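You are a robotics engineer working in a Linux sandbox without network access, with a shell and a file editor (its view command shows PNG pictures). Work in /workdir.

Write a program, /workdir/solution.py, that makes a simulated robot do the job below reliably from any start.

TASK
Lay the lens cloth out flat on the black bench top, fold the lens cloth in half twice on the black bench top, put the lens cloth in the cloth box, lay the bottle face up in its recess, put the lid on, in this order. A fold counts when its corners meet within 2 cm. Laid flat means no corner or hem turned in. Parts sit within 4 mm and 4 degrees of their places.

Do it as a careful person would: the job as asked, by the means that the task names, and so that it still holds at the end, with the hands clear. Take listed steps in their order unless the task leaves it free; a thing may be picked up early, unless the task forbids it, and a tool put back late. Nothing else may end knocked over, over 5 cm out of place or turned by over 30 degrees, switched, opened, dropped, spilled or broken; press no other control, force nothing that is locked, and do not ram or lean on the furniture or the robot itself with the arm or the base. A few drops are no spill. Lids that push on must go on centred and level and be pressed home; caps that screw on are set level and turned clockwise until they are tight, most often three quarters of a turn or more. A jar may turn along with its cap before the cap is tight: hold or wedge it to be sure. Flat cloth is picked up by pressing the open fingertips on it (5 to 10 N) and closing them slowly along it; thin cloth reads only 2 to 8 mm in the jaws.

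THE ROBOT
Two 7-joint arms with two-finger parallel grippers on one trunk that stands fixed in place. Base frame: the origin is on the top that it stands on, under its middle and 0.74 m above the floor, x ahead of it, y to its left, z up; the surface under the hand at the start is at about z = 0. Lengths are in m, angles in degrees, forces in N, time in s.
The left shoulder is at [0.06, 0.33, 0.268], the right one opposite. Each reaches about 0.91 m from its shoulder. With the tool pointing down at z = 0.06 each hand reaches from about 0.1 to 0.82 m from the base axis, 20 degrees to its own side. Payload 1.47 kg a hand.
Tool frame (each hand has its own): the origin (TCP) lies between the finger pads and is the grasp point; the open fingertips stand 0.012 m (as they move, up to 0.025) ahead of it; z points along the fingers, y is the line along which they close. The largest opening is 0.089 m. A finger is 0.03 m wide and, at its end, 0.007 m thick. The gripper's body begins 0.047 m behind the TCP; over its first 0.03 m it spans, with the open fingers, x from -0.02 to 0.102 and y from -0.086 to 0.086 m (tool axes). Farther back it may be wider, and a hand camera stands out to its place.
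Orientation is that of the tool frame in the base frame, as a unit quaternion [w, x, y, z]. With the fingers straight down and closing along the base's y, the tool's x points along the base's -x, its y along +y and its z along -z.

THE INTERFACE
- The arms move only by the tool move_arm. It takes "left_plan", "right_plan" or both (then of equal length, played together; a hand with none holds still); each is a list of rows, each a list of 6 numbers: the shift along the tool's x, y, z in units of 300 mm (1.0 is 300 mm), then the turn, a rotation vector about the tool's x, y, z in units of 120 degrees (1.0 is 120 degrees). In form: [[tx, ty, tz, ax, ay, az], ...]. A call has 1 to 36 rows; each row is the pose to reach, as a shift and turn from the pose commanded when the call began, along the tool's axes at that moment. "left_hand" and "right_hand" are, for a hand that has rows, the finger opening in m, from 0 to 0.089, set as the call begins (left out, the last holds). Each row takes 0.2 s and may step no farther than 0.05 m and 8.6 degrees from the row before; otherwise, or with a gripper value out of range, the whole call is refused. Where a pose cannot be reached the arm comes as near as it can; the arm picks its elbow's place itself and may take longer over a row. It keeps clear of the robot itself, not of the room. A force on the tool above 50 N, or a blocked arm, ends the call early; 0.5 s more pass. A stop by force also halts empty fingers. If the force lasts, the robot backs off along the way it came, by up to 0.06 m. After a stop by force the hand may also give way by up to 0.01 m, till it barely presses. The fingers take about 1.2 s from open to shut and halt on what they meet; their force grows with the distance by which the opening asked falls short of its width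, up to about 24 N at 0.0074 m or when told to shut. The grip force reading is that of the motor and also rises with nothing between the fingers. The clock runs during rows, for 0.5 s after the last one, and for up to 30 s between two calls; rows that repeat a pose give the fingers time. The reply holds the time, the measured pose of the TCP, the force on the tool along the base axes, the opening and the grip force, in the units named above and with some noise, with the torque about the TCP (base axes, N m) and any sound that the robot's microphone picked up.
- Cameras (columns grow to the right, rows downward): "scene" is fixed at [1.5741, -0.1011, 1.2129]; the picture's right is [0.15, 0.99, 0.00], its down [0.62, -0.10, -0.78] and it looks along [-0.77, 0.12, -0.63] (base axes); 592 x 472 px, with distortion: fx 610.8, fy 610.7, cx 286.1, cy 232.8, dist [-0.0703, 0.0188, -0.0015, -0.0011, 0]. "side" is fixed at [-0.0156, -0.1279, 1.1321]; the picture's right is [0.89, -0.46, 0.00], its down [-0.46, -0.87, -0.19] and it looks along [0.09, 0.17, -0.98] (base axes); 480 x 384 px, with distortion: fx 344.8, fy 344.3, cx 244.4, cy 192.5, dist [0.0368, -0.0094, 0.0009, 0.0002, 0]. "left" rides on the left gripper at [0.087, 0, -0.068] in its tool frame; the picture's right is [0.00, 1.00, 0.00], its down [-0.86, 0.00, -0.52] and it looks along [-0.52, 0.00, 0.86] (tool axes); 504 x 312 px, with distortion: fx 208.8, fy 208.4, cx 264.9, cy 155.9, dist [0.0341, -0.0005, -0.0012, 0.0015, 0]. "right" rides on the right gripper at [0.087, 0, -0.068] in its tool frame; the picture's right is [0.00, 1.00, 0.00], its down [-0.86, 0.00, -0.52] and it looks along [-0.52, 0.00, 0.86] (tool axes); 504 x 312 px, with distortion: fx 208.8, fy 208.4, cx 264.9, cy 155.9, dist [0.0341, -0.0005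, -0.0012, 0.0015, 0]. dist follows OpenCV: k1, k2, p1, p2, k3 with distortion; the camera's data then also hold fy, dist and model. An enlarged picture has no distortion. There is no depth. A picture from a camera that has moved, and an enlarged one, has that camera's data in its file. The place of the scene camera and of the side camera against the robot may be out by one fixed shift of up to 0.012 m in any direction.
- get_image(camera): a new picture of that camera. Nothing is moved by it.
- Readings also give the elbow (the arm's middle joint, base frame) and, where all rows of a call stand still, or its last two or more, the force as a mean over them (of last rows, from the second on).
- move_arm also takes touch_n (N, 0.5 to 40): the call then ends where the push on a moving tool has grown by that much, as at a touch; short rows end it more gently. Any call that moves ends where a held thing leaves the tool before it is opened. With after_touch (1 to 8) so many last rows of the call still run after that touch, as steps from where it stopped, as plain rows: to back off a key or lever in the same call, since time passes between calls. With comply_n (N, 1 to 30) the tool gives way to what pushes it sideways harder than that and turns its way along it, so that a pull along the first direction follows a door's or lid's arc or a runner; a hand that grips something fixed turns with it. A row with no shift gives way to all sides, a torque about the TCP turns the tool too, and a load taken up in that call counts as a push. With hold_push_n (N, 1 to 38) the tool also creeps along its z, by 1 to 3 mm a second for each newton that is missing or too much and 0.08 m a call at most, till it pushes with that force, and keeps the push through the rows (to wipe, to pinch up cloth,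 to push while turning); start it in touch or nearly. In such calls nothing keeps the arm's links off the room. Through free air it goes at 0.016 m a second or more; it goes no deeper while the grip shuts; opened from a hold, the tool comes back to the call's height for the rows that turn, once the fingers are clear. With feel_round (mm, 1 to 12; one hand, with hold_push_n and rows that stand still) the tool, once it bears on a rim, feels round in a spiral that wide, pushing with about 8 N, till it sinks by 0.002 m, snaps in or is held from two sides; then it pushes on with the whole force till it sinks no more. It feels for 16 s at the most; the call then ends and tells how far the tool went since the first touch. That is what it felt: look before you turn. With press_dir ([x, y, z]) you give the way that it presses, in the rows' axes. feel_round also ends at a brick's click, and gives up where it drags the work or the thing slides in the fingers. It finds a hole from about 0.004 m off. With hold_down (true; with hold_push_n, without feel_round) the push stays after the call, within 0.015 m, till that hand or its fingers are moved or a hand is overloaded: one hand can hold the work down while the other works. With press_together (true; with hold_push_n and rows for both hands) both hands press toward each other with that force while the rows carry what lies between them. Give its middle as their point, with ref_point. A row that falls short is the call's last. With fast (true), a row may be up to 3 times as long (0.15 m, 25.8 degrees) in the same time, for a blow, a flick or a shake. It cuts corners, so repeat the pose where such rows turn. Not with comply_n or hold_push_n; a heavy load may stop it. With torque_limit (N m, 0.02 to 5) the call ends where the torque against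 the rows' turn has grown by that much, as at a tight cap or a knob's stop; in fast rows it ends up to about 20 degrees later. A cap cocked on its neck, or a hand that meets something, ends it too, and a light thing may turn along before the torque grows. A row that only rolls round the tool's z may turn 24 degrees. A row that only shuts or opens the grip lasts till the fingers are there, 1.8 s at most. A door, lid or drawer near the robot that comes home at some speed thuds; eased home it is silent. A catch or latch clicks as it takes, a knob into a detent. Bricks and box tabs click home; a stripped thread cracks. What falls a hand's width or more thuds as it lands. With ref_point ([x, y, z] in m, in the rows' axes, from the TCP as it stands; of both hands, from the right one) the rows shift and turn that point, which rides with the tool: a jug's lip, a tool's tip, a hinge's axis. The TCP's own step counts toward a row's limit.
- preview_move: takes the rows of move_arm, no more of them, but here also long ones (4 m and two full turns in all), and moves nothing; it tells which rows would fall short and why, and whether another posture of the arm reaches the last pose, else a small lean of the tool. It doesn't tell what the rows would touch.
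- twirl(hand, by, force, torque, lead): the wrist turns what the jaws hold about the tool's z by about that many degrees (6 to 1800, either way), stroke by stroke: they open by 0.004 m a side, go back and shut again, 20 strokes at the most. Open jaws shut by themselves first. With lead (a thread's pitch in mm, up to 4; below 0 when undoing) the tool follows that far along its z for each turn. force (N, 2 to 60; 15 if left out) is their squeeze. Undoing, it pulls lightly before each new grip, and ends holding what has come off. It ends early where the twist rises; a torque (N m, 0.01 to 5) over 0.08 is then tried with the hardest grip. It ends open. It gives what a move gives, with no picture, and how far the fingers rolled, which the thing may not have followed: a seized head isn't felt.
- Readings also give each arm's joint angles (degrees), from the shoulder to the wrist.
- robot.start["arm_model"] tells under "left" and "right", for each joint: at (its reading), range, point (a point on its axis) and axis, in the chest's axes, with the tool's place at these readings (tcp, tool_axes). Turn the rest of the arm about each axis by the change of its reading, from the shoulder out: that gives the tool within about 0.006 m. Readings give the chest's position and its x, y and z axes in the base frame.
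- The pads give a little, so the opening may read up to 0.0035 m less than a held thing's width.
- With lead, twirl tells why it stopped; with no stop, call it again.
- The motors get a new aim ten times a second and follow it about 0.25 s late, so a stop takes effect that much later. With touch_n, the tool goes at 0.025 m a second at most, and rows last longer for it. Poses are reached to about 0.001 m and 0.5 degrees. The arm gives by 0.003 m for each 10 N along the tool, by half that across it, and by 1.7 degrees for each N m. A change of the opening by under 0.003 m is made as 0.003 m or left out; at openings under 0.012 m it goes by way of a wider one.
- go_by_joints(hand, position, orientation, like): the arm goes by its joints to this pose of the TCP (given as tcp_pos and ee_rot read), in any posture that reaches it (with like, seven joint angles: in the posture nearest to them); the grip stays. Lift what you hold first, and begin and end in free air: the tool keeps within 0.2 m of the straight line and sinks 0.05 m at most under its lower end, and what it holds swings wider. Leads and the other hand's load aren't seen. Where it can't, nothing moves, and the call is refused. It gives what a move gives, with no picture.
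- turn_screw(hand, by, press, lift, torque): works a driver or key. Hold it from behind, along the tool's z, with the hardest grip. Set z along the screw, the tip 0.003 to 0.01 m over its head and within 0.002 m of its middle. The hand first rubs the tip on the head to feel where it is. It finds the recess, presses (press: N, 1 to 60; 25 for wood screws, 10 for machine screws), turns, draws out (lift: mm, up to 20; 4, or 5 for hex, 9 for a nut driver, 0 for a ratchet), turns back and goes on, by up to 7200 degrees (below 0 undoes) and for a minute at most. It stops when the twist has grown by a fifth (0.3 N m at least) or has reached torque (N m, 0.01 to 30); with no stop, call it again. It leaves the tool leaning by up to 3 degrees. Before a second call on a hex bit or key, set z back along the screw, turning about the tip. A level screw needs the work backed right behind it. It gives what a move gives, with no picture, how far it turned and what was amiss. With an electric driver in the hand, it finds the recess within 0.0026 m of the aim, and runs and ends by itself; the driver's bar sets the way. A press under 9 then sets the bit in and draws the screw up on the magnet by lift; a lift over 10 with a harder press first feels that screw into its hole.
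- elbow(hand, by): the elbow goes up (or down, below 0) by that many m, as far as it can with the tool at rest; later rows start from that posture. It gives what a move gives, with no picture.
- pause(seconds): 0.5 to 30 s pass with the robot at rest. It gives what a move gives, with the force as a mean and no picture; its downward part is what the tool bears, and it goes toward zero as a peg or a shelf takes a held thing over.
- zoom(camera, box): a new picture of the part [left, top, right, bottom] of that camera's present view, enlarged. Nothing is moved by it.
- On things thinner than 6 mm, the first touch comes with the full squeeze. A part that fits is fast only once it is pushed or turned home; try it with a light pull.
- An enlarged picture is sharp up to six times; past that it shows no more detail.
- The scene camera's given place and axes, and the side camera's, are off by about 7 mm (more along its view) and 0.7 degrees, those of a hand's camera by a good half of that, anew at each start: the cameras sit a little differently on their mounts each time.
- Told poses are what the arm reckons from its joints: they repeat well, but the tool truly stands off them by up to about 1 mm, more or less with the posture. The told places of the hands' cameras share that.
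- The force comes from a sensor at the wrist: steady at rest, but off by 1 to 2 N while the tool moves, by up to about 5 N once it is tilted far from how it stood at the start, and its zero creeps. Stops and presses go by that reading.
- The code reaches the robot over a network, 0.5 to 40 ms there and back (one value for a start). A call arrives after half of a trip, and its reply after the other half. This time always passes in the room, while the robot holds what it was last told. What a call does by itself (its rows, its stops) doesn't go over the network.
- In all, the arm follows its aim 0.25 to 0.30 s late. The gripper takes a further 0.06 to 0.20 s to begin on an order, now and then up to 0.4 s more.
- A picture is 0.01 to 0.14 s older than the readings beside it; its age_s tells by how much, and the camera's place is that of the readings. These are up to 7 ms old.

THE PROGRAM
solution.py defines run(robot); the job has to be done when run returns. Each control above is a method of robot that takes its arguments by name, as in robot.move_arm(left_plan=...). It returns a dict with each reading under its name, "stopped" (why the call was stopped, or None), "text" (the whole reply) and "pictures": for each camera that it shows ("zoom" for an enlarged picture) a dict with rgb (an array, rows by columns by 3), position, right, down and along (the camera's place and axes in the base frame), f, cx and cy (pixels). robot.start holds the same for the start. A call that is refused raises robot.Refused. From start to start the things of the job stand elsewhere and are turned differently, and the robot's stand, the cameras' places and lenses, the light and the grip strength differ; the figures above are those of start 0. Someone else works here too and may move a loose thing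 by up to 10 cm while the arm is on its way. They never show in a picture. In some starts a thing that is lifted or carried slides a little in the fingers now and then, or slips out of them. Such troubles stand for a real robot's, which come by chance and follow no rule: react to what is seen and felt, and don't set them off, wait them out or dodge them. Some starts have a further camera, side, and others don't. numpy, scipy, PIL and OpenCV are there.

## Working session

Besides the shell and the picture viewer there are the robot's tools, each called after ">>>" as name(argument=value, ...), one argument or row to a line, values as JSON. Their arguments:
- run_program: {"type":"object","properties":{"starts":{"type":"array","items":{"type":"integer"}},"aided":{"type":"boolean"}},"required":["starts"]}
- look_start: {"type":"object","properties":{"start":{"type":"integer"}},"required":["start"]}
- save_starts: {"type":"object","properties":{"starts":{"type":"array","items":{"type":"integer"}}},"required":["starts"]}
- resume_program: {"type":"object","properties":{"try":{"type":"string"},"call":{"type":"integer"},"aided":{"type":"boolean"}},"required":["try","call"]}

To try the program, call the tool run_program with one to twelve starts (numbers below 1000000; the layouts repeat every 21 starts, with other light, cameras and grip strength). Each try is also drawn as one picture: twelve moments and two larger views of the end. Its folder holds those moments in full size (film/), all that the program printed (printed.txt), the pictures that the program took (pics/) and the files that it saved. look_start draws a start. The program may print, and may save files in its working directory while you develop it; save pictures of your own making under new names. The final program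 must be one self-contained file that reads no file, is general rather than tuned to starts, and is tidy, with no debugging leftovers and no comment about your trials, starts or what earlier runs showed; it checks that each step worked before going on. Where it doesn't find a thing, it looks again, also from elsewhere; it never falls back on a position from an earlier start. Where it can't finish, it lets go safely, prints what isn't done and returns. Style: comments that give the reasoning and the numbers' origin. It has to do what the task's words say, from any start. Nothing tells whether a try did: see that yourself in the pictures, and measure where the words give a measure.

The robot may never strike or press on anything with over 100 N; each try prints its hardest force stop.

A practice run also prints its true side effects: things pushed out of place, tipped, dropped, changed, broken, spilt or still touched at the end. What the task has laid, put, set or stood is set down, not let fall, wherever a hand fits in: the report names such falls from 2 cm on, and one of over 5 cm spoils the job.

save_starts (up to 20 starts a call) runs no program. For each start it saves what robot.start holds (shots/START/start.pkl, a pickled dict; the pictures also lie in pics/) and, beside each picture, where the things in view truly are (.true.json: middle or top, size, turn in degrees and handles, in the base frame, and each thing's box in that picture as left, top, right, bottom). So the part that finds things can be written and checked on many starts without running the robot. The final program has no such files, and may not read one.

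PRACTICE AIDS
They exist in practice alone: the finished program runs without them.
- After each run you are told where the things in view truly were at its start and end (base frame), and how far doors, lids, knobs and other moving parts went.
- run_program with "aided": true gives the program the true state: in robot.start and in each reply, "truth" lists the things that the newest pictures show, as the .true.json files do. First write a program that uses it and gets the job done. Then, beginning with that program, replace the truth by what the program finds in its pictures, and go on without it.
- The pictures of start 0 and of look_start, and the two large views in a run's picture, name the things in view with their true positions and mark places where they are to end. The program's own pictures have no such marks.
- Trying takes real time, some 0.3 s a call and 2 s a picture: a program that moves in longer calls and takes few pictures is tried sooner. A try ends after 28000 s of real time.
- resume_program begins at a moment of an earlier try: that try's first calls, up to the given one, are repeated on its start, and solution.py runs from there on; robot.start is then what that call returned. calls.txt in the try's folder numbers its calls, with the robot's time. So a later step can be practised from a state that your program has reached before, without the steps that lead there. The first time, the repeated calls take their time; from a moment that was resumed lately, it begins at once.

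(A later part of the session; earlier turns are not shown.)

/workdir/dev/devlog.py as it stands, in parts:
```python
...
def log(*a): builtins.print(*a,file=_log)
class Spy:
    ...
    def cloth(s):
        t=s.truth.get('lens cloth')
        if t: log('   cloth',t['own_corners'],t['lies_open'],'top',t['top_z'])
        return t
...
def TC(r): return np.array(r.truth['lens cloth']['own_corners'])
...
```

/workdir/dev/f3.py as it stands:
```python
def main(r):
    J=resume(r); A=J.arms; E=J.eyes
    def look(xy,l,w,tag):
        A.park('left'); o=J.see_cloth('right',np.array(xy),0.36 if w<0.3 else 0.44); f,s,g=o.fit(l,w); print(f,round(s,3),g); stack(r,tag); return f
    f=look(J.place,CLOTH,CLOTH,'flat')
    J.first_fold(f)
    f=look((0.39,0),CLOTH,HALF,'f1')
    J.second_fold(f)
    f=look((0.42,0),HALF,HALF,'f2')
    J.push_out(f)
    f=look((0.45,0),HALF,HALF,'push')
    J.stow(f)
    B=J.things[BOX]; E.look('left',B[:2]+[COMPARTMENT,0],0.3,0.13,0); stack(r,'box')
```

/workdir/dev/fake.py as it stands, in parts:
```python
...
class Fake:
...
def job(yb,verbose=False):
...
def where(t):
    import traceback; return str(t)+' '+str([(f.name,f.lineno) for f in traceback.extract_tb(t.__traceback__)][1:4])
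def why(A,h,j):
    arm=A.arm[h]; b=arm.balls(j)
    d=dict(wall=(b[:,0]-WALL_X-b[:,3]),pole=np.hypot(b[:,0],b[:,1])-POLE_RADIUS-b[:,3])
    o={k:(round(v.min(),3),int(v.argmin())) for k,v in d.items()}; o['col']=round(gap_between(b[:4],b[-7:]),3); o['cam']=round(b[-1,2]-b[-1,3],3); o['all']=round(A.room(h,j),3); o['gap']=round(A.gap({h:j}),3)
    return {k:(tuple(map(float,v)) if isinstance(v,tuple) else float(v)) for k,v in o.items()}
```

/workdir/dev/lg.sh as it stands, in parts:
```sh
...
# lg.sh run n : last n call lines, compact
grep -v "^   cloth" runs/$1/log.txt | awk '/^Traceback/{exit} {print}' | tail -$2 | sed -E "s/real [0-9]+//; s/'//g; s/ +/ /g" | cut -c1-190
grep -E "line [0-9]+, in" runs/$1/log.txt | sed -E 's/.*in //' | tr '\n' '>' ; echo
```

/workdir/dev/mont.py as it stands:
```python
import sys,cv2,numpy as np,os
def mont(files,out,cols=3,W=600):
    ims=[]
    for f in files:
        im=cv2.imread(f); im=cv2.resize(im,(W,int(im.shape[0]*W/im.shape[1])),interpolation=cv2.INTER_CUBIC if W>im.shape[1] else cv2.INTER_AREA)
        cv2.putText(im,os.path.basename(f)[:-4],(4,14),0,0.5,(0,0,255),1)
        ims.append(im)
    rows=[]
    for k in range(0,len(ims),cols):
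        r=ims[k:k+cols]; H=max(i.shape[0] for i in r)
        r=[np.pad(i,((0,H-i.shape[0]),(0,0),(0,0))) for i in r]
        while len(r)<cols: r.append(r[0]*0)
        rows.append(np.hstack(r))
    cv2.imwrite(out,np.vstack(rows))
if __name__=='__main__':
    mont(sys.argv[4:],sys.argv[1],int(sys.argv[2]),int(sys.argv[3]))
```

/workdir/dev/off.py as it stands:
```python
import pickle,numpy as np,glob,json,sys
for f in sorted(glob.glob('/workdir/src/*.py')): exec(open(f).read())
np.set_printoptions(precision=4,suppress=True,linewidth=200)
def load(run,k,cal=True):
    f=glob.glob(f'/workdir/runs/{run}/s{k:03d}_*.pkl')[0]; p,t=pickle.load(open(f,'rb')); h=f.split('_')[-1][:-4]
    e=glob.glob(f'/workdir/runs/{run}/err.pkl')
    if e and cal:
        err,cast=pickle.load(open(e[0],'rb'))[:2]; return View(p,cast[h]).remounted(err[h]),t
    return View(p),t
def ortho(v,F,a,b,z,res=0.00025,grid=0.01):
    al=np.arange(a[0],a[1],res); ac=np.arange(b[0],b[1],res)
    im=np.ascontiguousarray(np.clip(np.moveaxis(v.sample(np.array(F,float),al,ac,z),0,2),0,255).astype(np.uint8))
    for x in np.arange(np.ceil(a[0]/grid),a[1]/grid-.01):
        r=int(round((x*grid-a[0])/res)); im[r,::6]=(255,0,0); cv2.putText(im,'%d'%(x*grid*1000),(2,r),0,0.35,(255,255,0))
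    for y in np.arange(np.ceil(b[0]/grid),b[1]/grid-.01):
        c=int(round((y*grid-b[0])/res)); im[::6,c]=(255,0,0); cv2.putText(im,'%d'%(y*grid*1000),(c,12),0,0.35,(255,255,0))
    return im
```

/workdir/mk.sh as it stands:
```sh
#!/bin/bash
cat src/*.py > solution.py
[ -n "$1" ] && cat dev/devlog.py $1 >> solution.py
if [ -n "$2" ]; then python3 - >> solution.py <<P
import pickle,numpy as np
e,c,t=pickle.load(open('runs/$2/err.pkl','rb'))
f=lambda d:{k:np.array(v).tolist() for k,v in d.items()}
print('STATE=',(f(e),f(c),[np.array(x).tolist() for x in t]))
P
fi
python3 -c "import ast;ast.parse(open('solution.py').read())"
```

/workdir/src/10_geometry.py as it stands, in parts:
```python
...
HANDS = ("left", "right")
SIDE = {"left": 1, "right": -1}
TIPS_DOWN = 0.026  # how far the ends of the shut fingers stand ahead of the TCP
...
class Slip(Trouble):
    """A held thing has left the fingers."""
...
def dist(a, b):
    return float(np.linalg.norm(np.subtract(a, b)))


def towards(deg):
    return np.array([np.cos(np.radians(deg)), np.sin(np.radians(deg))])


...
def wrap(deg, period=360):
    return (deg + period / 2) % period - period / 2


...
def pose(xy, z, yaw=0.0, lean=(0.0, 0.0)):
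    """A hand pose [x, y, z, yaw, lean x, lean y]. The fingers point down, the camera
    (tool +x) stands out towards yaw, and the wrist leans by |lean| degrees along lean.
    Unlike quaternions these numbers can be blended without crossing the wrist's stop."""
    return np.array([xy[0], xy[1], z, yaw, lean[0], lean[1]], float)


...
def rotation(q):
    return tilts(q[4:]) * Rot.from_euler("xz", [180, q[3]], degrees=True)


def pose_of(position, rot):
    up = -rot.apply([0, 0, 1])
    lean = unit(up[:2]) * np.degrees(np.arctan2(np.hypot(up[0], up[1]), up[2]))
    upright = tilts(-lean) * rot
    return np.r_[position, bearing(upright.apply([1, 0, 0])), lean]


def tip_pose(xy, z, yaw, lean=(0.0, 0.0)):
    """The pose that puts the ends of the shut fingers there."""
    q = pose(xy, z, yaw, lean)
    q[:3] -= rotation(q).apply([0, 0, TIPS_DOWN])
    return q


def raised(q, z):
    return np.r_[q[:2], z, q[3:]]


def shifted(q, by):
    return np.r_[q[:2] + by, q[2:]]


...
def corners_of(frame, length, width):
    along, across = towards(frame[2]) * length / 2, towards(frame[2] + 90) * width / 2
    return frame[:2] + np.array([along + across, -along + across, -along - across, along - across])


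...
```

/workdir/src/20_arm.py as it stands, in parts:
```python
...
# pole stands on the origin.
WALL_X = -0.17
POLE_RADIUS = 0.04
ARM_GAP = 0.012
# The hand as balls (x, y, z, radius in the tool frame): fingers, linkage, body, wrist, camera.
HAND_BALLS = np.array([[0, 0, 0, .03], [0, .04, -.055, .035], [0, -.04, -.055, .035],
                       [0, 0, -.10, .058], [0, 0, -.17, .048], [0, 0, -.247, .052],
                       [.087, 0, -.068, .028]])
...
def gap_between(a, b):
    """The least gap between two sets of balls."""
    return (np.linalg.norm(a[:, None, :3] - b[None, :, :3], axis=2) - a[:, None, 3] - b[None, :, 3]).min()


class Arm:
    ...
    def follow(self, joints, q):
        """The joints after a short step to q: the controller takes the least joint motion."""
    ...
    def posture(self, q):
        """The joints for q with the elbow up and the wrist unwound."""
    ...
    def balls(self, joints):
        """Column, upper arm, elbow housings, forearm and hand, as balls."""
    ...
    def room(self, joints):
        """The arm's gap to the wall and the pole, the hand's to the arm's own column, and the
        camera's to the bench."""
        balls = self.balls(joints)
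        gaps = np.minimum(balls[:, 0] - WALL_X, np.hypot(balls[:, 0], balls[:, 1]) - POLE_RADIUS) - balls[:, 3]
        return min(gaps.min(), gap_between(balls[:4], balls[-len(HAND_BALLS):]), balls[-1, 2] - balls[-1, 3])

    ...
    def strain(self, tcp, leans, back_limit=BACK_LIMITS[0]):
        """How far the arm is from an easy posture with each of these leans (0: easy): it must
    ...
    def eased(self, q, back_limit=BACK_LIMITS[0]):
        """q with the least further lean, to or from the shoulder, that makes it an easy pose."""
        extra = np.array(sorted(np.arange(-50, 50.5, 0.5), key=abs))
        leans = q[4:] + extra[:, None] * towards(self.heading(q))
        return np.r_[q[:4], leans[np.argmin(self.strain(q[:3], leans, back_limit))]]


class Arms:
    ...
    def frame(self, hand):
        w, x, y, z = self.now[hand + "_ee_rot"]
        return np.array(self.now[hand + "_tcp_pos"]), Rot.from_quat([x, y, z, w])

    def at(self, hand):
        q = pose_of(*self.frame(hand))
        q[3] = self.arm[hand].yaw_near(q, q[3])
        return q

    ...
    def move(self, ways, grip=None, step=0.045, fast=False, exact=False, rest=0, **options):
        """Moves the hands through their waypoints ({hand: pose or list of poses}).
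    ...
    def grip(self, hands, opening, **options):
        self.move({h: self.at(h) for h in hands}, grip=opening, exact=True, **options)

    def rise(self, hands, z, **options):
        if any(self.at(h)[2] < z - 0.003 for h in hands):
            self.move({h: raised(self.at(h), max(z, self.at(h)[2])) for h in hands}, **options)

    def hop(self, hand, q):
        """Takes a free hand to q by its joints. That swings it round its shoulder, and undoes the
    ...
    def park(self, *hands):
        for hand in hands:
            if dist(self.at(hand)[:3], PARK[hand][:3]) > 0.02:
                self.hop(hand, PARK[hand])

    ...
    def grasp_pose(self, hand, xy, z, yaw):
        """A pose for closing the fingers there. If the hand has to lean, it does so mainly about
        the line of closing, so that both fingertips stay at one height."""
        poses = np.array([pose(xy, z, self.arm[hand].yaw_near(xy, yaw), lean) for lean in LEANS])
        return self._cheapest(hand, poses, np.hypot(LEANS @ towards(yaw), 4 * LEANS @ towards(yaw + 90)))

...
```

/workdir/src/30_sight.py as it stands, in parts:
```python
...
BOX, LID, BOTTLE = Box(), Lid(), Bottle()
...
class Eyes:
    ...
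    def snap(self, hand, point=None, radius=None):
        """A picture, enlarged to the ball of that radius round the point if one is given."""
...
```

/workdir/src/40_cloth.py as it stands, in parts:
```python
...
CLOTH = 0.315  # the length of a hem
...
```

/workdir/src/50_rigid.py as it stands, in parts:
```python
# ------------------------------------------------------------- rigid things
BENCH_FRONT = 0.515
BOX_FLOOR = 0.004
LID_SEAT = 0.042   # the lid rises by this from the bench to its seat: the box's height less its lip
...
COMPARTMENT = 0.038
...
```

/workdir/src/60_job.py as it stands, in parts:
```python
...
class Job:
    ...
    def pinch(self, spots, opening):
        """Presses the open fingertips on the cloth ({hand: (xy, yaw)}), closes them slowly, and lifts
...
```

```bash
cd /workdir && cat > src/70_fold.py <<'E'
# ------------------------------------------------------------------ folding
HALF = CLOTH / 2
OVERHANG = 0.032  # so much of the folded cloth juts over the bench's edge to be taken by its faces
ASKEW = 55        # the fingers come at a corner by so many degrees from the side: only so can they lie level
BITE = OVERHANG - 0.004


def clamp_pose(hand, point, slope, yaw=0.0, opening=0.0):
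    """The pose of a hand that holds the front corner of cloth, which rises into the jaws by slope
    degrees. The point is the lower fingertip's corner that lies deepest under the cloth."""
    side = SIDE[hand]
    upright = rotation(pose((0, 0), 0, side * (ASKEW - 90), 90 * towards(side * ASKEW)))
    rot = Rot.from_euler("yz", [-slope, yaw], degrees=True) * upright
    length = TIPS_DOWN - 0.055 + np.sqrt(0.055 ** 2 - (opening / 2 - 0.0085) ** 2)  # the fingers swing on links
    return pose_of(point - rot.apply([-0.015, -side * opening / 2, length]), rot)


class Folder(Job):
    def clamp(self, lanes):
        """Takes cloth that juts over the bench's edge by its faces, each hand at its y."""
        arms = self.arms

        def scoop(*stops, opening=0.088):
            return {h: [clamp_pose(h, np.array([BENCH_FRONT + out, y, z]), 12, 0, opening) for out, z in stops] for h, y in lanes.items()}

        for h, way in scoop((0.03, 0.06)).items():
            arms.hop(h, arms.arm[h].eased(way[0]))
        arms.move(scoop((0.045, 0.02)), grip=0.088, rest=2)
        arms.move(scoop((0.045, -0.045)))
        arms.move(scoop((0.005, -0.045)), step=0.02, exact=True)
        arms.move(scoop((0.005, -0.028), (0.012, -0.012), (0.012, 0.002), (0.004, 0.002)), step=0.01, exact=True)
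        for h in lanes: self.eyes.snap(h, np.array([0.52, lanes[h], 0]), 0.07)
        for opening in (0.07, 0.05, 0.032, 0.016):
            arms.move(scoop((0.004, 0.002), opening=opening), grip=opening, exact=True, rest=1)
        arms.move(scoop((0.004, 0.002), opening=0.004), grip=0.0, exact=True, rest=3)
        for h in lanes: self.eyes.snap(h, np.array([0.52, lanes[h], 0]), 0.07)
        print("clamp", [arms.opening(h) for h in lanes], arms.robot.n)

    def first_fold(self, frame):
        arms = self.arms
        line = wrap(frame[2], 90)
        spots = {h: (frame[:2] + (HALF - 0.02) * SIDE[h] * towards(line), line) for h in HANDS}
        self.park()
        for h in ("right", "left"):
            arms.hop(h, raised(arms.grasp_pose(h, spots[h][0], TIPS_DOWN, line), 0.12))
        if not self.pinch(spots, 0.04):
            raise Slip("the cloth could not be pinched")
        lane = min(-0.06, self.place[1] + 0.03)
        half = dist(arms.at("left")[:2], arms.at("right")[:2]) / 2

        def pair(along, z):
            return {h: pose((BENCH_FRONT + OVERHANG - HALF + half * SIDE[h], lane - along), z) for h in HANDS}

        arms.rise(HANDS, HALF + 0.04, step=0.02)
        arms.move(pair(-HALF / 2 - 0.05, HALF + 0.03), step=0.02, rest=3)
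        course = [(-HALF / 2 - 0.015, HALF - 0.01), (HALF / 2 - 0.075, 0.05), (HALF / 2 - 0.015, 0.034)]
        arms.move({h: [pair(along, z)[h] for along, z in course] for h in HANDS}, step=0.025)
        arms.grip(HANDS, 0.03)
        arms.rise(HANDS, 0.14)

    def second_fold(self, frame):
        arms = self.arms
        lane = frame[1] + (BENCH_FRONT - frame[0]) * np.tan(np.radians(wrap(frame[2], 180)))
        self.park()
        self.clamp({h: lane + 0.05 * SIDE[h] for h in ("right", "left")})
        hang = CLOTH - BITE

        def pair(x, z, slope=90.0, y=lane, yaw=0.0):
            return {h: clamp_pose(h, np.r_[(x, y) + 0.05 * towards(yaw + 90 * SIDE[h]), z], slope, yaw) for h in HANDS}

        def go(*stops, **options):
            arms.move({h: [pair(*stop)[h] for stop in stops] for h in HANDS}, exact=True, **options)

        go((BENCH_FRONT - 0.005, 0.04, 35), (BENCH_FRONT - 0.03, 0.1, 60), (BENCH_FRONT - 0.05, 0.18, 80), (BENCH_FRONT - 0.03, hang + 0.03), step=0.025)
        go((BENCH_FRONT + 0.02, hang + 0.02), step=0.015, rest=2)
        side(arms.robot, np.array([0.5, lane, 0.15]), 0.2)
        go((BENCH_FRONT + 0.02, hang - 0.02), (BENCH_FRONT - 0.15, 0.16), (BENCH_FRONT - 0.255, 0.11), step=0.025, rest=1)
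        points = Outline(self.eyes.snap("right", np.array([BENCH_FRONT - 0.07, lane, 0]), 0.12)).points
        end = points[(np.abs(points[:, 1] - lane) < 0.055) & (points[:, 0] > points[:, 0].max() - 0.03)]
        slope, x = np.polyfit(end[:, 1] - lane, end[:, 0], 1)
        sides = points[np.abs(points[:, 0] - x + 0.04) < 0.01, 1]
        y, yaw = (sides.min() + sides.max()) / 2, -np.degrees(np.arctan(slope))
        print("end", np.array([x, y, yaw, np.ptp(sides)]), TC(arms.robot).tolist())
        go((x - 0.14, 0.125, 80, y, yaw), (x - 0.055, 0.05, 50, y, yaw), (x - BITE - 0.004, 0.02, 40, y, yaw), step=0.02)
        side(arms.robot, np.array([0.45, lane, 0.02]), 0.12)
        self.unclamp(HANDS, towards(yaw))

    def unclamp(self, hands, outward):
        arms = self.arms
        arms.grip(hands, 0.016)
        arms.move({h: [shifted(raised(arms.at(h), arms.at(h)[2] + up), out * outward) for out, up in ((0.035, 0.02), (0.035, 0.08))]
                   for h in hands}, step=0.015)

    def push_out(self, frame):
        arms = self.arms
        q = pose((frame[0] - HALF / 2 - 0.035, frame[1]), 0.04, 0)
        arms.hop("right", raised(q, 0.12))
        arms.move({"right": raised(q, 0.03)}, grip=0.08, rest=2)
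        arms.move({"right": raised(q, 0.005)}, exact=True, touch_n=3)
        q = arms.at("right")
        q[2] += 0.001
        arms.move({"right": [q, np.r_[BENCH_FRONT + OVERHANG - HALF - 0.008, q[1:]]]}, step=0.008, exact=True)
        arms.move({"right": [shifted(arms.at("right"), [-0.01, 0]), shifted(raised(arms.at("right"), 0.12), [-0.01, 0])]})

    def stow(self, frame):
        arms = self.arms
        self.park()
        corner = max(corners_of(frame, HALF, HALF), key=sum)
        self.clamp({"left": corner[1] - 0.018})
        box = self.things[BOX]
        diagonal = HALF * np.sqrt(2)
        hang = diagonal - 0.03
        middle, way = box[:2] + COMPARTMENT * towards(box[2]), box[2] + 45

        def over(along, z, tilt=0.0):
            return tip_pose(middle + along * towards(way), z + BOX_FLOOR, way - 90, tilt * towards(way))

        arms.move({"left": [tip_pose(corner - back * towards(45), z, ASKEW - 90, tilt * towards(ASKEW))
                            for back, z, tilt in ((0.04, 0.04, 55), (0.09, 0.12, 20), (0.14, hang + 0.02, 0), (0.14, hang + 0.08, 0))]}, step=0.02)
        side(arms.robot, arms.at("left")[:3] - [0, 0, 0.1], 0.14)
        arms.move({"left": over(-0.06, hang + 0.08)}, step=0.02, rest=2)
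        del self.things[BOX]
        arms.move({"left": over(-0.115, hang + 0.015)}, step=0.015, rest=1)
        arms.move({"left": [over(-0.10, hang - 0.01), over(0.03, 0.06, 15), over(diagonal / 2 - 0.04, 0.025, 20)]}, step=0.015)
        side(arms.robot, arms.at("left")[:3], 0.12)
        arms.grip(["left"], 0.016)
        arms.move({"left": [over(diagonal / 2 - 0.03, 0.06, 20), over(diagonal / 2 - 0.03, 0.12, 20)]}, step=0.015)
        self.things[BOX] = box
E
python3 - <<'E'
s=open('/workdir/src/20_arm.py').read()
s=s.replace('''        """The arm's gap to the wall and the pole, the hand's to the arm's own column, and the
        camera's to the bench."""''','''        """The arm's gap to the wall and the pole, the hand's to the arm's own column, and the
        wrist's and the camera's to the bench."""''')
s=s.replace('''        return min(gaps.min(), gap_between(balls[:4], balls[-len(HAND_BALLS):]), balls[-1, 2] - balls[-1, 3])''','''        above = np.hypot(np.maximum(balls[-3:, 0] - BENCH_FRONT, 0), np.maximum(balls[-3:, 2], 0)) - balls[-3:, 3]
        return min(gaps.min(), gap_between(balls[:4], balls[-len(HAND_BALLS):]), above.min())''')
s=s.replace("WALL_X = -0.17\n","WALL_X = -0.17\nBENCH_FRONT = 0.515\n")
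open('/workdir/src/20_arm.py','w').write(s)
s=open('/workdir/src/50_rigid.py').read()
s=s.replace("BENCH_FRONT = 0.515\n","")
open('/workdir/src/50_rigid.py','w').write(s)
E
cat > dev/t11.py <<'E'
exec(open('/workdir/dev/fake.py').read())
side=lambda *a:None
class O:
    def __init__(s,v):
        r=corners_of(np.array([0.42,LANE,0]),0.16,0.16); s.points=np.vstack([np.linspace(r[i-1],r[i],100) for i in range(4)])
Outline=O; TC=lambda r:np.zeros(1); Job=Folder; Fake.n=0
print=lambda *a:None
import builtins
for h in HANDS:
    q=clamp_pose(h,np.zeros(3),12,0,0.088); builtins.print(q,rotation(q).as_matrix().round(2).T.tolist())
for yb in (-0.17,-0.07,0.03,0.18):
    J=job(yb); J.eyes.snap=lambda *a:None; LANE=min(-0.06,J.place[1]+0.03)
    for n,f in (('first_fold',np.r_[J.place,0]),('second_fold',np.array([0.39,LANE,0])),('push_out',np.array([0.42,LANE,0])),('stow',np.array([0.468,LANE,0]))):
        try: J.park(); getattr(J,n)(f)
        except Trouble as t: builtins.print(yb,n,where(t))
E
python3 dev/t11.py
```

```text
[  0.0102   0.0021   0.0471 -44.2846  46.9865  68.6029] [[0.8, -0.57, 0.17], [-0.21, 0.0, 0.98], [-0.56, -0.82, -0.12]]
[  0.0102  -0.0021   0.0471  44.2846  46.9865 -68.6029] [[0.8, 0.57, 0.17], [0.21, 0.0, -0.98], [-0.56, 0.82, -0.12]]
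-0.17 second_fold the right arm has no room that way [('second_fold', 77), ('go', 72), ('move', 244)]
```

```bash
cd /workdir && sed -i 's/(BENCH_FRONT - 0.15, 0.16), (BENCH_FRONT - 0.255, 0.11)/(BENCH_FRONT - 0.12, 0.18), (BENCH_FRONT - 0.225, 0.15)/; s/go((x - 0.14, 0.125, 80/go((x - 0.13, 0.125, 80/' src/70_fold.py && python3 dev/t11.py && sed -i 's/f=look((0.39,0)/f=look((0.39,-0.06)/; s/look((0.42,0)/look((0.42,-0.06)/; s/look((0.45,0)/look((0.45,-0.06)/' dev/f3.py && ./mk.sh dev/f3.py 024_start2
```

```text
[  0.0102   0.0021   0.0471 -44.2846  46.9865  68.6029] [[0.8, -0.57, 0.17], [-0.21, 0.0, 0.98], [-0.56, -0.82, -0.12]]
[  0.0102  -0.0021   0.0471  44.2846  46.9865 -68.6029] [[0.8, 0.57, 0.17], [0.21, 0.0, -0.98], [-0.56, 0.82, -0.12]]
-0.17 second_fold the right arm has no room that way [('second_fold', 77), ('go', 72), ('move', 244)]
```

```bash
cd /workdir && cat > dev/t12.py <<'E'
exec(open('/workdir/dev/fake.py').read())
J=job(-0.17); A=J.arms
for h in HANDS:
  arm=A.arm[h]; lane=-0.0925; P=lambda x,z,s:clamp_pose(h,np.array([x,lane+0.05*SIDE[h],z]),s)
  prev=P(.52,0,12); j=arm.posture(prev)
  for x,z,s in ((.51,.04,35),(.485,.1,60),(.465,.18,80),(.485,.32,90),(.535,.27,90),(.395,.18,90),(.29,.15,90),(.36,.125,80),(.435,.05,50),(.46,.02,40)):
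    q=P(x,z,s)
    for t in np.linspace(0,1,8): j=arm.follow(j,prev+(q-prev)*t)
    prev=q; print(h,x,z,s,j.round().astype(int),arm.strain(q[:3],q[None,4:]),why(A,h,j))
E
python3 dev/t12.py | cut -c1-190
```

```text
left 0.51 0.04 35 [ 16  55  -1  83  68  85 -79] [0.] {'wall': (0.16, 0.0), 'pole': (0.225, 0.0), 'col': 0.461, 'cam': 0.091, 'all': 0.083, 'gap': 0.408}
left 0.485 0.1 60 [ 22  30  -2 108  70  68 -99] [0.] {'wall': (0.16, 0.0), 'pole': (0.204, 7.0), 'col': 0.412, 'cam': 0.191, 'all': 0.092, 'gap': 0.356}
left 0.465 0.18 80 [  26    9   -1  123   73   55 -109] [0.] {'wall': (0.16, 0.0), 'pole': (0.169, 7.0), 'col': 0.347, 'cam': 0.287, 'all': 0.159, 'gap': 0.329}
left 0.485 0.32 90 [ 26  -2  -1 116  62  57 -97] [0.] {'wall': (0.16, 0.0), 'pole': (0.173, 7.0), 'col': 0.382, 'cam': 0.429, 'all': 0.16, 'gap': 0.321}
left 0.535 0.27 90 [  25    9   -2  110   65   57 -104] [0.] {'wall': (0.16, 0.0), 'pole': (0.172, 7.0), 'col': 0.407, 'cam': 0.379, 'all': 0.16, 'gap': 0.332}
left 0.395 0.18 90 [  31   -5    3  140   83   44 -120] [0.] {'wall': (0.147, 6.0), 'pole': (0.174, 7.0), 'col': 0.257, 'cam': 0.289, 'all': 0.147, 'gap': 0.323}
left 0.29 0.15 90 [  37  -17   10  156   99   37 -127] [0.] {'wall': (0.099, 7.0), 'pole': (0.164, 12.0), 'col': 0.162, 'cam': 0.259, 'all': 0.099, 'gap': 0.278}
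left 0.36 0.125 80 [  31    1    3  142   87   48 -121] [0.] {'wall': (0.16, 0.0), 'pole': (0.165, 7.0), 'col': 0.244, 'cam': 0.232, 'all': 0.102, 'gap': 0.328}
left 0.435 0.05 50 [ 23  35  -2 112  73  71 -99] [0.] {'wall': (0.16, 0.0), 'pole': (0.208, 7.0), 'col': 0.384, 'cam': 0.127, 'all': 0.024, 'gap': 0.367}
left 0.46 0.02 40 [ 20  47  -2  99  71  79 -91] [0.] {'wall': (0.16, 0.0), 'pole': (0.225, 0.0), 'col': 0.415, 'cam': 0.08, 'all': 0.028, 'gap': 0.398}
right 0.51 0.04 35 [ -2  52  -2  88  54  95 -87] [0.] {'wall': (0.16, 0.0), 'pole': (0.225, 0.0), 'col': 0.387, 'cam': 0.091, 'all': 0.1, 'gap': 0.52}
right 0.485 0.1 60 [   1   26   -3  114   56   81 -107] [0.] {'wall': (0.16, 0.0), 'pole': (0.225, 0.0), 'col': 0.335, 'cam': 0.191, 'all': 0.16, 'gap': 0.462}
right 0.465 0.18 80 [   2    3   -3  129   59   73 -118] [0.] {'wall': (0.16, 0.0), 'pole': (0.204, 8.0), 'col': 0.293, 'cam': 0.287, 'all': 0.16, 'gap': 0.431}
right 0.485 0.32 90 [   1   -9   -3  121   56   79 -109] [0.] {'wall': (0.125, 6.0), 'pole': (0.186, 8.0), 'col': 0.316, 'cam': 0.429, 'all': 0.125, 'gap': 0.426}
right 0.535 0.27 90 [   1    3   -3  115   58   75 -114] [0.] {'wall': (0.16, 0.0), 'pole': (0.205, 8.0), 'col': 0.353, 'cam': 0.379, 'all': 0.16, 'gap': 0.431}
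right 0.395 0.18 90 [   2  -16   -2  149   63   66 -127] [0.] {'wall': (0.091, 6.0), 'pole': (0.18, 8.0), 'col': 0.219, 'cam': 0.289, 'all': 0.091, 'gap': 0.425}
right 0.29 0.15 90 [   1  -37   -1  170   62   66 -127] [0.0285] {'wall': (-0.005, 6.0), 'pole': (0.189, 8.0), 'col': 0.115, 'cam': 0.259, 'all': -0.005, 'gap': 0.437}
right 0.36 0.125 80 [   2   -9   -2  152   63   67 -127] [0.] {'wall': (0.127, 6.0), 'pole': (0.185, 8.0), 'col': 0.196, 'cam': 0.232, 'all': 0.127, 'gap': 0.425}
right 0.435 0.05 50 [   1   31   -3  118   56   81 -107] [0.] {'wall': (0.16, 0.0), 'pole': (0.225, 0.0), 'col': 0.299, 'cam': 0.127, 'all': 0.097, 'gap': 0.471}
right 0.46 0.02 40 [  0  44  -3 104  55  87 -98] [0.] {'wall': (0.16, 0.0), 'pole': (0.225, 0.0), 'col': 0.334, 'cam': 0.08, 'all': 0.06, 'gap': 0.501}
```

```bash
cd /workdir && sed -i 's/(BENCH_FRONT - 0.225, 0.15)/(BENCH_FRONT - 0.215, 0.16, 78)/' src/70_fold.py && python3 dev/t11.py | tail -n +3 && ./mk.sh dev/f3.py 024_start2
```

```text
(no output)
```

>>> resume_program(
  try="037_start2",
  call=194,
  aided=true,
)

```text
start 2: the program ran to its end; ended at 444 s after 90 calls; force stops 0; side effects: none; picture: runs/045_start2/film.png
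truly, at the start (base frame, m): lens cloth middle [0.244, 0.02, 0.02], its own corners [[0.269, -0.047, 0.001], [0.246, 0.034, 0.001], [0.214, 0.162, 0.001], [0.307, 0.046, 0.001]], 20% lying open; black bench top top [0.165, 0.03, 0.0], turned 90.0 degrees; cloth box top [0.343, 0.38, 0.004], turned 90.0 degrees; cleaner bottle middle [0.023, -0.206, 0.014], turned -93.0 degrees; box lid middle [0.331, -0.409, 0.019], turned 87.0 degrees; cloth box middle [0.305, 0.38, 0.025], turned 90.0 degrees
truly, at the end (base frame, m): lens cloth middle [0.329, 0.395, 0.011], its own corners [[0.413, 0.471, 0.005], [0.408, 0.461, 0.012], [0.389, 0.447, 0.009], [0.405, 0.452, 0.018]], 27% lying open; black bench top top [0.165, 0.03, 0.0], turned 90.0 degrees; cloth box top [0.343, 0.38, 0.004], turned 90.0 degrees; cleaner bottle middle [0.023, -0.206, 0.014], turned -93.0 degrees; box lid middle [0.331, -0.409, 0.019], turned 87.0 degrees; cloth box middle [0.305, 0.38, 0.025], turned 90.0 degrees; yellow lead plug middle [0.253, 0.764, 0.006], turned 90.0 degrees; yellow test lead middle [0.373, 0.786, 0.003]
[ 0.339  0.037 89.939] 0.003 [0.    0.001 0.002 0.002] | flat #4 [[177, 193, 1], [184, -120, 8], [497, -118, 5], [493, 192, 1]] top 0.01 | [  0.382  -0.058 179.822] 0.019 [0.001 0.017 0.008 0.004] | f1 #25 [[229, 18, 5], [237, 15, 5], [521, 6, -31], [536, 17, -17]] top 0.013 | clamp [0.0031, 0.0031] 41 | end [ 0.466 -0.048  1.74   0.16 ] [[0.461, 0.031, 0.002], [0.451, 0.027, 0.012], [0.302, 0.0, 0.165], [0.306, 0.013, 0.188]] | [ 0.383 -0.047 89.719] 0.007 [0.001 0.    0.001 0.001] | f2 #56 [[463, 31, 2], [453, 27, 11], [443, 14, 5], [456, 25, 13]] top 0.024 | [ 0.464 -0.041 96.305] 0.006 [0.002 0.003 0.005 0.002] | push #64 [[532, 48, -5], [525, 42, 9], [515, 29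, 6], [528, 40, 10]] top 0.025 | clamp [0.004] 77 | box #90 [[413, 471, 5], [408, 461, 12], [389, 447, 9], [405, 452, 18]] top 0.027 |
```

```bash
cd /workdir; python3 dev/mont.py /tmp/m.png 4 400 $(ls runs/045_start2/s*.png | tail -n +2)
```

```text
(no output)
```

View /tmp/m.png

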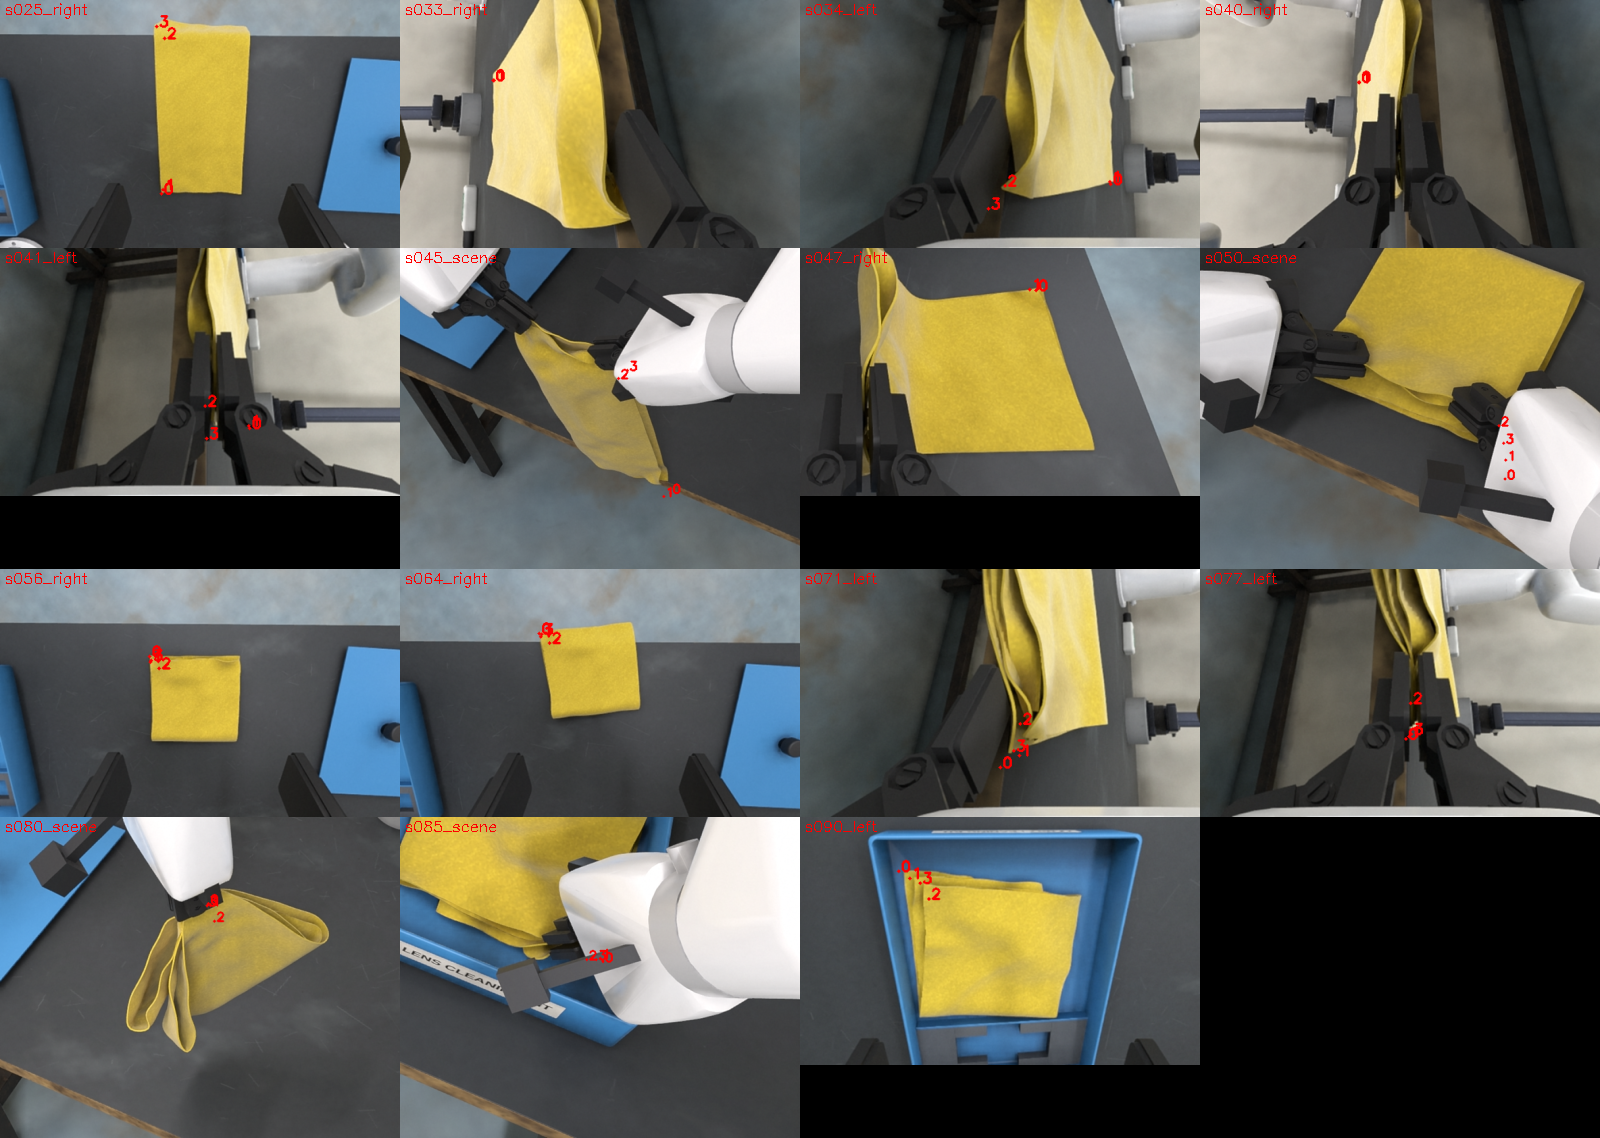

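```bash
cd /workdir && grep -A1 "zoom" runs/045_start2/log.txt | grep -v "^--" | paste - - | sed -E "s/real [0-9]+//; s/\{.*\}//; s/ +/ /g" | cut -c1-150;  python3 dev/mont.py /tmp/m.png 3 530 runs/045_start2/s025_right.png runs/045_start2/s034_left.png runs/045_start2/s071_left.png
```

```text
[#4 308s ] zoom 	 cloth [[0.177, 0.193, 0.001], [0.184, -0.12, 0.008], [0.497, -0.118, 0.005], [0.493, 0.192, 0.001]] 1.0 top 0.01
[#25 353s ] zoom 	 cloth [[0.229, 0.018, 0.005], [0.237, 0.015, 0.005], [0.521, 0.006, -0.031], [0.536, 0.017, -0.017]] 0.49 top 0.013
[#33 365s ] zoom 	 cloth [[0.229, 0.018, 0.005], [0.237, 0.015, 0.005], [0.521, 0.005, 0.007], [0.543, 0.011, 0.014]] 0.5 top 0.024
[#34 365s ] zoom 	 cloth [[0.229, 0.018, 0.005], [0.237, 0.015, 0.005], [0.521, 0.005, 0.007], [0.543, 0.011, 0.014]] 0.5 top 0.024
[#40 371s ] zoom 	 cloth [[0.23, 0.019, 0.005], [0.237, 0.015, 0.005], [0.522, 0.002, 0.003], [0.545, 0.015, 0.009]] 0.49 top 0.019
[#41 371s ] zoom 	 cloth [[0.23, 0.019, 0.005], [0.237, 0.015, 0.005], [0.522, 0.002, 0.003], [0.545, 0.015, 0.009]] 0.49 top 0.019
[#45 377s ] zoom 	 cloth [[0.52, 0.039, 0.02], [0.531, 0.035, 0.03], [0.536, 0.002, 0.311], [0.536, 0.014, 0.334]] 0.06 top 0.334
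[#47 380s ] zoom 	 cloth [[0.461, 0.031, 0.002], [0.451, 0.027, 0.012], [0.302, 0.0, 0.165], [0.306, 0.013, 0.188]] 0.27 top 0.188
[#50 383s ] zoom 	 cloth [[0.463, 0.031, 0.002], [0.453, 0.027, 0.011], [0.435, 0.013, 0.022], [0.453, 0.026, 0.037]] 0.25 top 0.037
[#56 394s ] zoom 	 cloth [[0.463, 0.031, 0.002], [0.453, 0.027, 0.011], [0.443, 0.014, 0.005], [0.456, 0.025, 0.013]] 0.25 top 0.024
[#64 405s ] zoom 	 cloth [[0.532, 0.048, -0.005], [0.525, 0.042, 0.009], [0.515, 0.029, 0.006], [0.528, 0.04, 0.01]] 0.25 top 0.025
[#71 415s ] zoom 	 cloth [[0.53, 0.046, 0.01], [0.523, 0.042, 0.014], [0.514, 0.029, 0.008], [0.528, 0.04, 0.014]] 0.26 top 0.025
[#77 420s ] zoom 	 cloth [[0.533, 0.045, 0.006], [0.527, 0.044, 0.006], [0.513, 0.027, 0.004], [0.531, 0.043, 0.008]] 0.25 top 0.025
[#80 425s ] zoom 	 cloth [[0.423, -0.042, 0.295], [0.421, -0.042, 0.29], [0.419, -0.041, 0.268], [0.423, -0.044, 0.291]] 0.1 top 0.295
[#85 437s ] zoom 	 cloth [[0.39, 0.447, 0.051], [0.386, 0.446, 0.046], [0.38, 0.442, 0.025], [0.389, 0.443, 0.048]] 0.25 top 0.051
[#90 444s ] zoom 	 cloth [[0.413, 0.471, 0.005], [0.408, 0.461, 0.012], [0.389, 0.447, 0.009], [0.405, 0.452, 0.018]] 0.27 top 0.027
```

View /tmp/m.png

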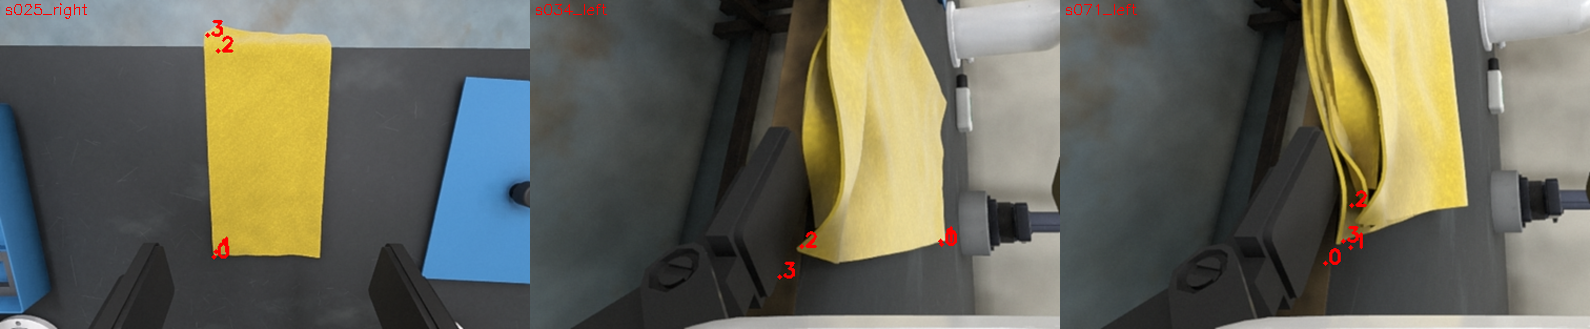

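```bash
cd /workdir && python3 - <<'E'
s=open('src/70_fold.py').read()
a=s.index("    def clamp("); b=s.index("    def first_fold")
s=s[:a]+'''    def at_edge(self, hand, y, stops, opening, **options):
        """Moves the lower fingertip through these stops (beyond the bench's edge, above its top)."""
        way = [clamp_pose(hand, np.array([BENCH_FRONT + out, y, z]), 10, 0, opening) for out, z in stops]
        if dist(self.arms.at(hand)[:3], way[0][:3]) > 0.12:
            self.arms.hop(hand, self.arms.arm[hand].eased(raised(way[0], 0.11)))
        self.arms.move({hand: way}, grip=opening, exact=True, **options)

    def clamp(self, hand, y):
        """Closes the upper finger down on the lower one, in steps, so that the lower one stays put."""
        for opening in (0.07, 0.05, 0.032, 0.016, 0.0):
            if opening < self.arms.opening(hand) - 0.005:
                self.at_edge(hand, y, [(0.004, 0.002)], opening, rest=1 if opening else 3)
        self.eyes.snap(hand, np.array([0.52, y, 0]), 0.07)
        print("clamp", hand, self.arms.opening(hand), self.arms.robot.n)

    def shelf(self, y):
        self.at_edge("left", y - 0.006, [(0.02, 0.03)], 0.04, rest=3)
        self.at_edge("left", y - 0.006, [(0.015, -0.005), (0.003, -0.005)], 0.04, step=0.02)

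    def take_shelved(self, y):
        self.eyes.snap("left", np.array([0.52, y, 0]), 0.07)
        self.at_edge("left", y - 0.02, [(0.004, 0.0)], 0.04, step=0.008)
        self.clamp("left", y - 0.02)

    def scoop(self, hand, y):
        self.at_edge(hand, y, [(0.045, 0.02)], 0.07, rest=2)
        self.at_edge(hand, y, [(0.045, -0.04), (0.005, -0.04)], 0.07, step=0.025)
        self.at_edge(hand, y, [(0.005, -0.028), (0.012, -0.012), (0.012, 0.002), (0.004, 0.002)], 0.07, step=0.01)
        self.clamp(hand, y)

'''+s[b:]
s=s.replace("(BENCH_FRONT + OVERHANG - HALF + half * SIDE[h], lane - along)","(BENCH_FRONT - 0.012 - HALF + half * SIDE[h], lane - along)")
a=s.index("        lane = frame[1] + (BENCH"); b=s.index("        hang = CLOTH - BITE")
s=s[:a]+'''        frame = np.r_[frame[:2], wrap(frame[2], 180)]
        hems, _, _, crease = corners_of(frame, CLOTH, HALF)
        lane = (hems[1] + crease[1]) / 2
        self.park()
        self.shelf(hems[1])
        q = pose(crease + [-0.045, 0.042], TIPS_DOWN, 0)
        arms.hop("right", raised(q, 0.12))
        arms.move({"right": raised(q, 0.045)}, grip=0.06, rest=1)
        arms.move({"right": raised(q, 0.015)}, exact=True, touch_n=2)
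        arms.grip(["right"], 0.06, rest=1, hold_push_n=4)
        arms.move({"right": shifted(arms.at("right"), [BENCH_FRONT + OVERHANG - hems[0], 0])}, step=0.005, exact=True, hold_push_n=4)
        arms.rise(["right"], 0.12)
        self.take_shelved(hems[1])
        self.scoop("right", hems[1] - HALF + 0.025)
        lane = hems[1] - HALF / 2
        reach = {"left": HALF / 2 - 0.02, "right": HALF / 2 - 0.025}
'''+s[b:]
s=s.replace("(x, y) + 0.05 * towards","(x, y) + reach[h] * towards").replace("(BENCH_FRONT - 0.12, 0.18), (BENCH_FRONT - 0.215, 0.16, 78)","(BENCH_FRONT - 0.10, 0.19), (BENCH_FRONT - 0.19, 0.16, 80)")
a=s.index("    def push_out"); b=s.index("        box = self.things[BOX]\n        diag")
s=s[:a]+'''    def stow(self, frame):
        arms = self.arms
        self.park()
        corner = max(corners_of(frame, HALF, HALF), key=sum)
        self.shelf(corner[1])
        q = pose((frame[0] - HALF / 2 - 0.035, frame[1]), 0.04, 0)
        arms.hop("right", raised(q, 0.12))
        arms.move({"right": raised(q, 0.03)}, grip=0.08, rest=2)
        arms.move({"right": raised(q, 0.005)}, exact=True, touch_n=3)
        q = arms.at("right")
        q[2] += 0.001
        arms.move({"right": [q, np.r_[BENCH_FRONT + OVERHANG - HALF - 0.005, q[1:]]]}, step=0.008, exact=True)
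        self.take_shelved(corner[1])
        arms.move({"right": [shifted(arms.at("right"), [-0.01, 0]), shifted(raised(arms.at("right"), 0.12), [-0.01, 0])]})
        arms.park("right")
        corner = np.array([BENCH_FRONT + OVERHANG, corner[1]])
'''+s[b:]
open('src/70_fold.py','w').write(s)
s=open('dev/f3.py').read()
s=s.replace("""    J.push_out(f)
    f=look((0.45,-0.06),HALF,HALF,'push')
""","").replace("(0.39,-0.06)","(0.35,-0.06)")
open('dev/f3.py','w').write(s)
s=open('dev/t11.py').read()
s=s.replace("('push_out',np.array([0.42,LANE,0])),","").replace("0.468","0.415").replace("0.39,","0.345,")
s=s.replace("""for h in HANDS:
    q=clamp_pose(h,np.zeros(3),12,0,0.088); builtins.print(q,rotation(q).as_matrix().round(2).T.tolist())
""","")
open('dev/t11.py','w').write(s)
E
python3 dev/t11.py && ./mk.sh dev/f3.py 024_start2
```

```text
(no output)
```

>>> resume_program(
  try="037_start2",
  call=194,
  aided=true,
)

```text
start 2: the program ran to its end; ended at 454 s after 93 calls; force stops 0; side effects: none; picture: runs/046_start2/film.png
truly, at the start (base frame, m): lens cloth middle [0.244, 0.02, 0.02], its own corners [[0.269, -0.047, 0.001], [0.246, 0.034, 0.001], [0.214, 0.162, 0.001], [0.307, 0.046, 0.001]], 20% lying open; black bench top top [0.165, 0.03, 0.0], turned 90.0 degrees; cloth box top [0.343, 0.38, 0.004], turned 90.0 degrees; cleaner bottle middle [0.023, -0.206, 0.014], turned -93.0 degrees; box lid middle [0.331, -0.409, 0.019], turned 87.0 degrees; cloth box middle [0.305, 0.38, 0.025], turned 90.0 degrees
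truly, at the end (base frame, m): lens cloth middle [0.339, 0.399, 0.008], its own corners [[0.425, 0.464, 0.005], [0.422, 0.463, 0.007], [0.427, 0.452, 0.013], [0.418, 0.458, 0.012]], 27% lying open; black bench top top [0.165, 0.03, 0.0], turned 90.0 degrees; cloth box top [0.343, 0.38, 0.004], turned 90.0 degrees; cleaner bottle middle [0.023, -0.206, 0.014], turned -93.0 degrees; box lid middle [0.331, -0.409, 0.019], turned 87.0 degrees; cloth box middle [0.305, 0.38, 0.025], turned 90.0 degrees; yellow lead plug middle [0.253, 0.764, 0.006], turned 90.0 degrees; yellow test lead middle [0.373, 0.786, 0.003]
[ 0.339  0.037 89.941] 0.003 [0.    0.001 0.002 0.002] | flat #4 [[177, 193, 1], [184, -120, 8], [497, -118, 5], [493, 192, 1]] top 0.01 | [  0.347  -0.059 179.331] 0.006 [0.003 0.001 0.002 0.001] | f1 #25 [[186, 19, 5], [193, 16, 5], [507, 10, 1], [502, 16, 1]] top 0.014 | clamp left 0.0028 41 | clamp right 0.0025 49 | end [ 0.517 -0.05   1.373  0.161] [[0.512, 0.029, 0.003], [0.502, 0.026, 0.012], [0.33, 0.0, 0.189], [0.329, 0.014, 0.184]] | [ 0.435 -0.048 88.33 ] 0.004 [0.002 0.001 0.001 0.001] | f2 #64 [[515, 28, 2], [508, 26, 4], [516, 18, 11], [507, 26, 8]] top 0.016 | clamp left 0.0056 78 | box #93 [[425, 464, 5], [422, 463, 7], [427, 452, 13], [418, 458, 12]] top 0.023 |
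```

```bash
cd /workdir && cat > dev/tc.sh <<'E'
#!/bin/bash
grep -A1 "zoom" runs/$1/log.txt | grep -v "^--" | paste - - | sed -E "s/real [0-9]+//; s/\{.*\}//; s/ +/ /g; s/0\.//g; s/zoom//; s/cloth//; s/\t//" | cut -c1-150
E
chmod +x dev/tc.sh; R=$(ls runs | tail -1); dev/tc.sh $R; python3 dev/mont.py /tmp/m.png 4 400 $(ls runs/$R/s*.png | tail -n +2)
```

```text
[#4 308s ]    [[177, 193, 001], [184, -12, 008], [497, -118, 005], [493, 192, 001]] 1.0 top 01
[#25 353s ]    [[186, 019, 005], [193, 016, 005], [507, 01, 001], [502, 016, 001]] 52 top 014
[#36 370s ]    [[225, 014, 006], [232, 011, 005], [545, 008, 005], [541, 016, 003]] 52 top 009
[#41 374s ]    [[226, 015, 006], [233, 012, 005], [546, 0, 006], [544, 015, 007]] 52 top 009
[#49 385s ]    [[226, 015, 006], [233, 012, 005], [546, 0, 006], [544, 015, 007]] 51 top 015
[#53 391s ]    [[517, 034, 014], [525, 032, 023], [536, 001, 335], [535, 015, 33]] 06 top 335
[#55 394s ]    [[512, 029, 003], [502, 026, 012], [33, 0, 189], [329, 014, 184]] 33 top 189
[#58 397s ]    [[515, 028, 003], [506, 025, 012], [505, 012, 038], [502, 026, 036]] 26 top 038
[#64 408s ]    [[515, 028, 002], [508, 026, 004], [516, 018, 011], [507, 026, 008]] 26 top 016
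[#73 422s ]    [[543, 029, 003], [542, 029, 005], [55, 018, 012], [543, 03, 011]] 24 top 018
[#78 426s ]    [[55, 011, 006], [55, 018, 008], [556, 008, 009], [551, 022, 009]] 24 top 017
[#83 435s ]    [[455, -074, 294], [451, -073, 298], [46, -08, 293], [449, -074, 301]] 09 top 301
[#88 447s ]    [[408, 431, 05], [405, 434, 054], [411, 424, 051], [404, 435, 058]] 24 top 058
[#93 454s ]    [[425, 464, 005], [422, 463, 007], [427, 452, 013], [418, 458, 012]] 27 top 023
```

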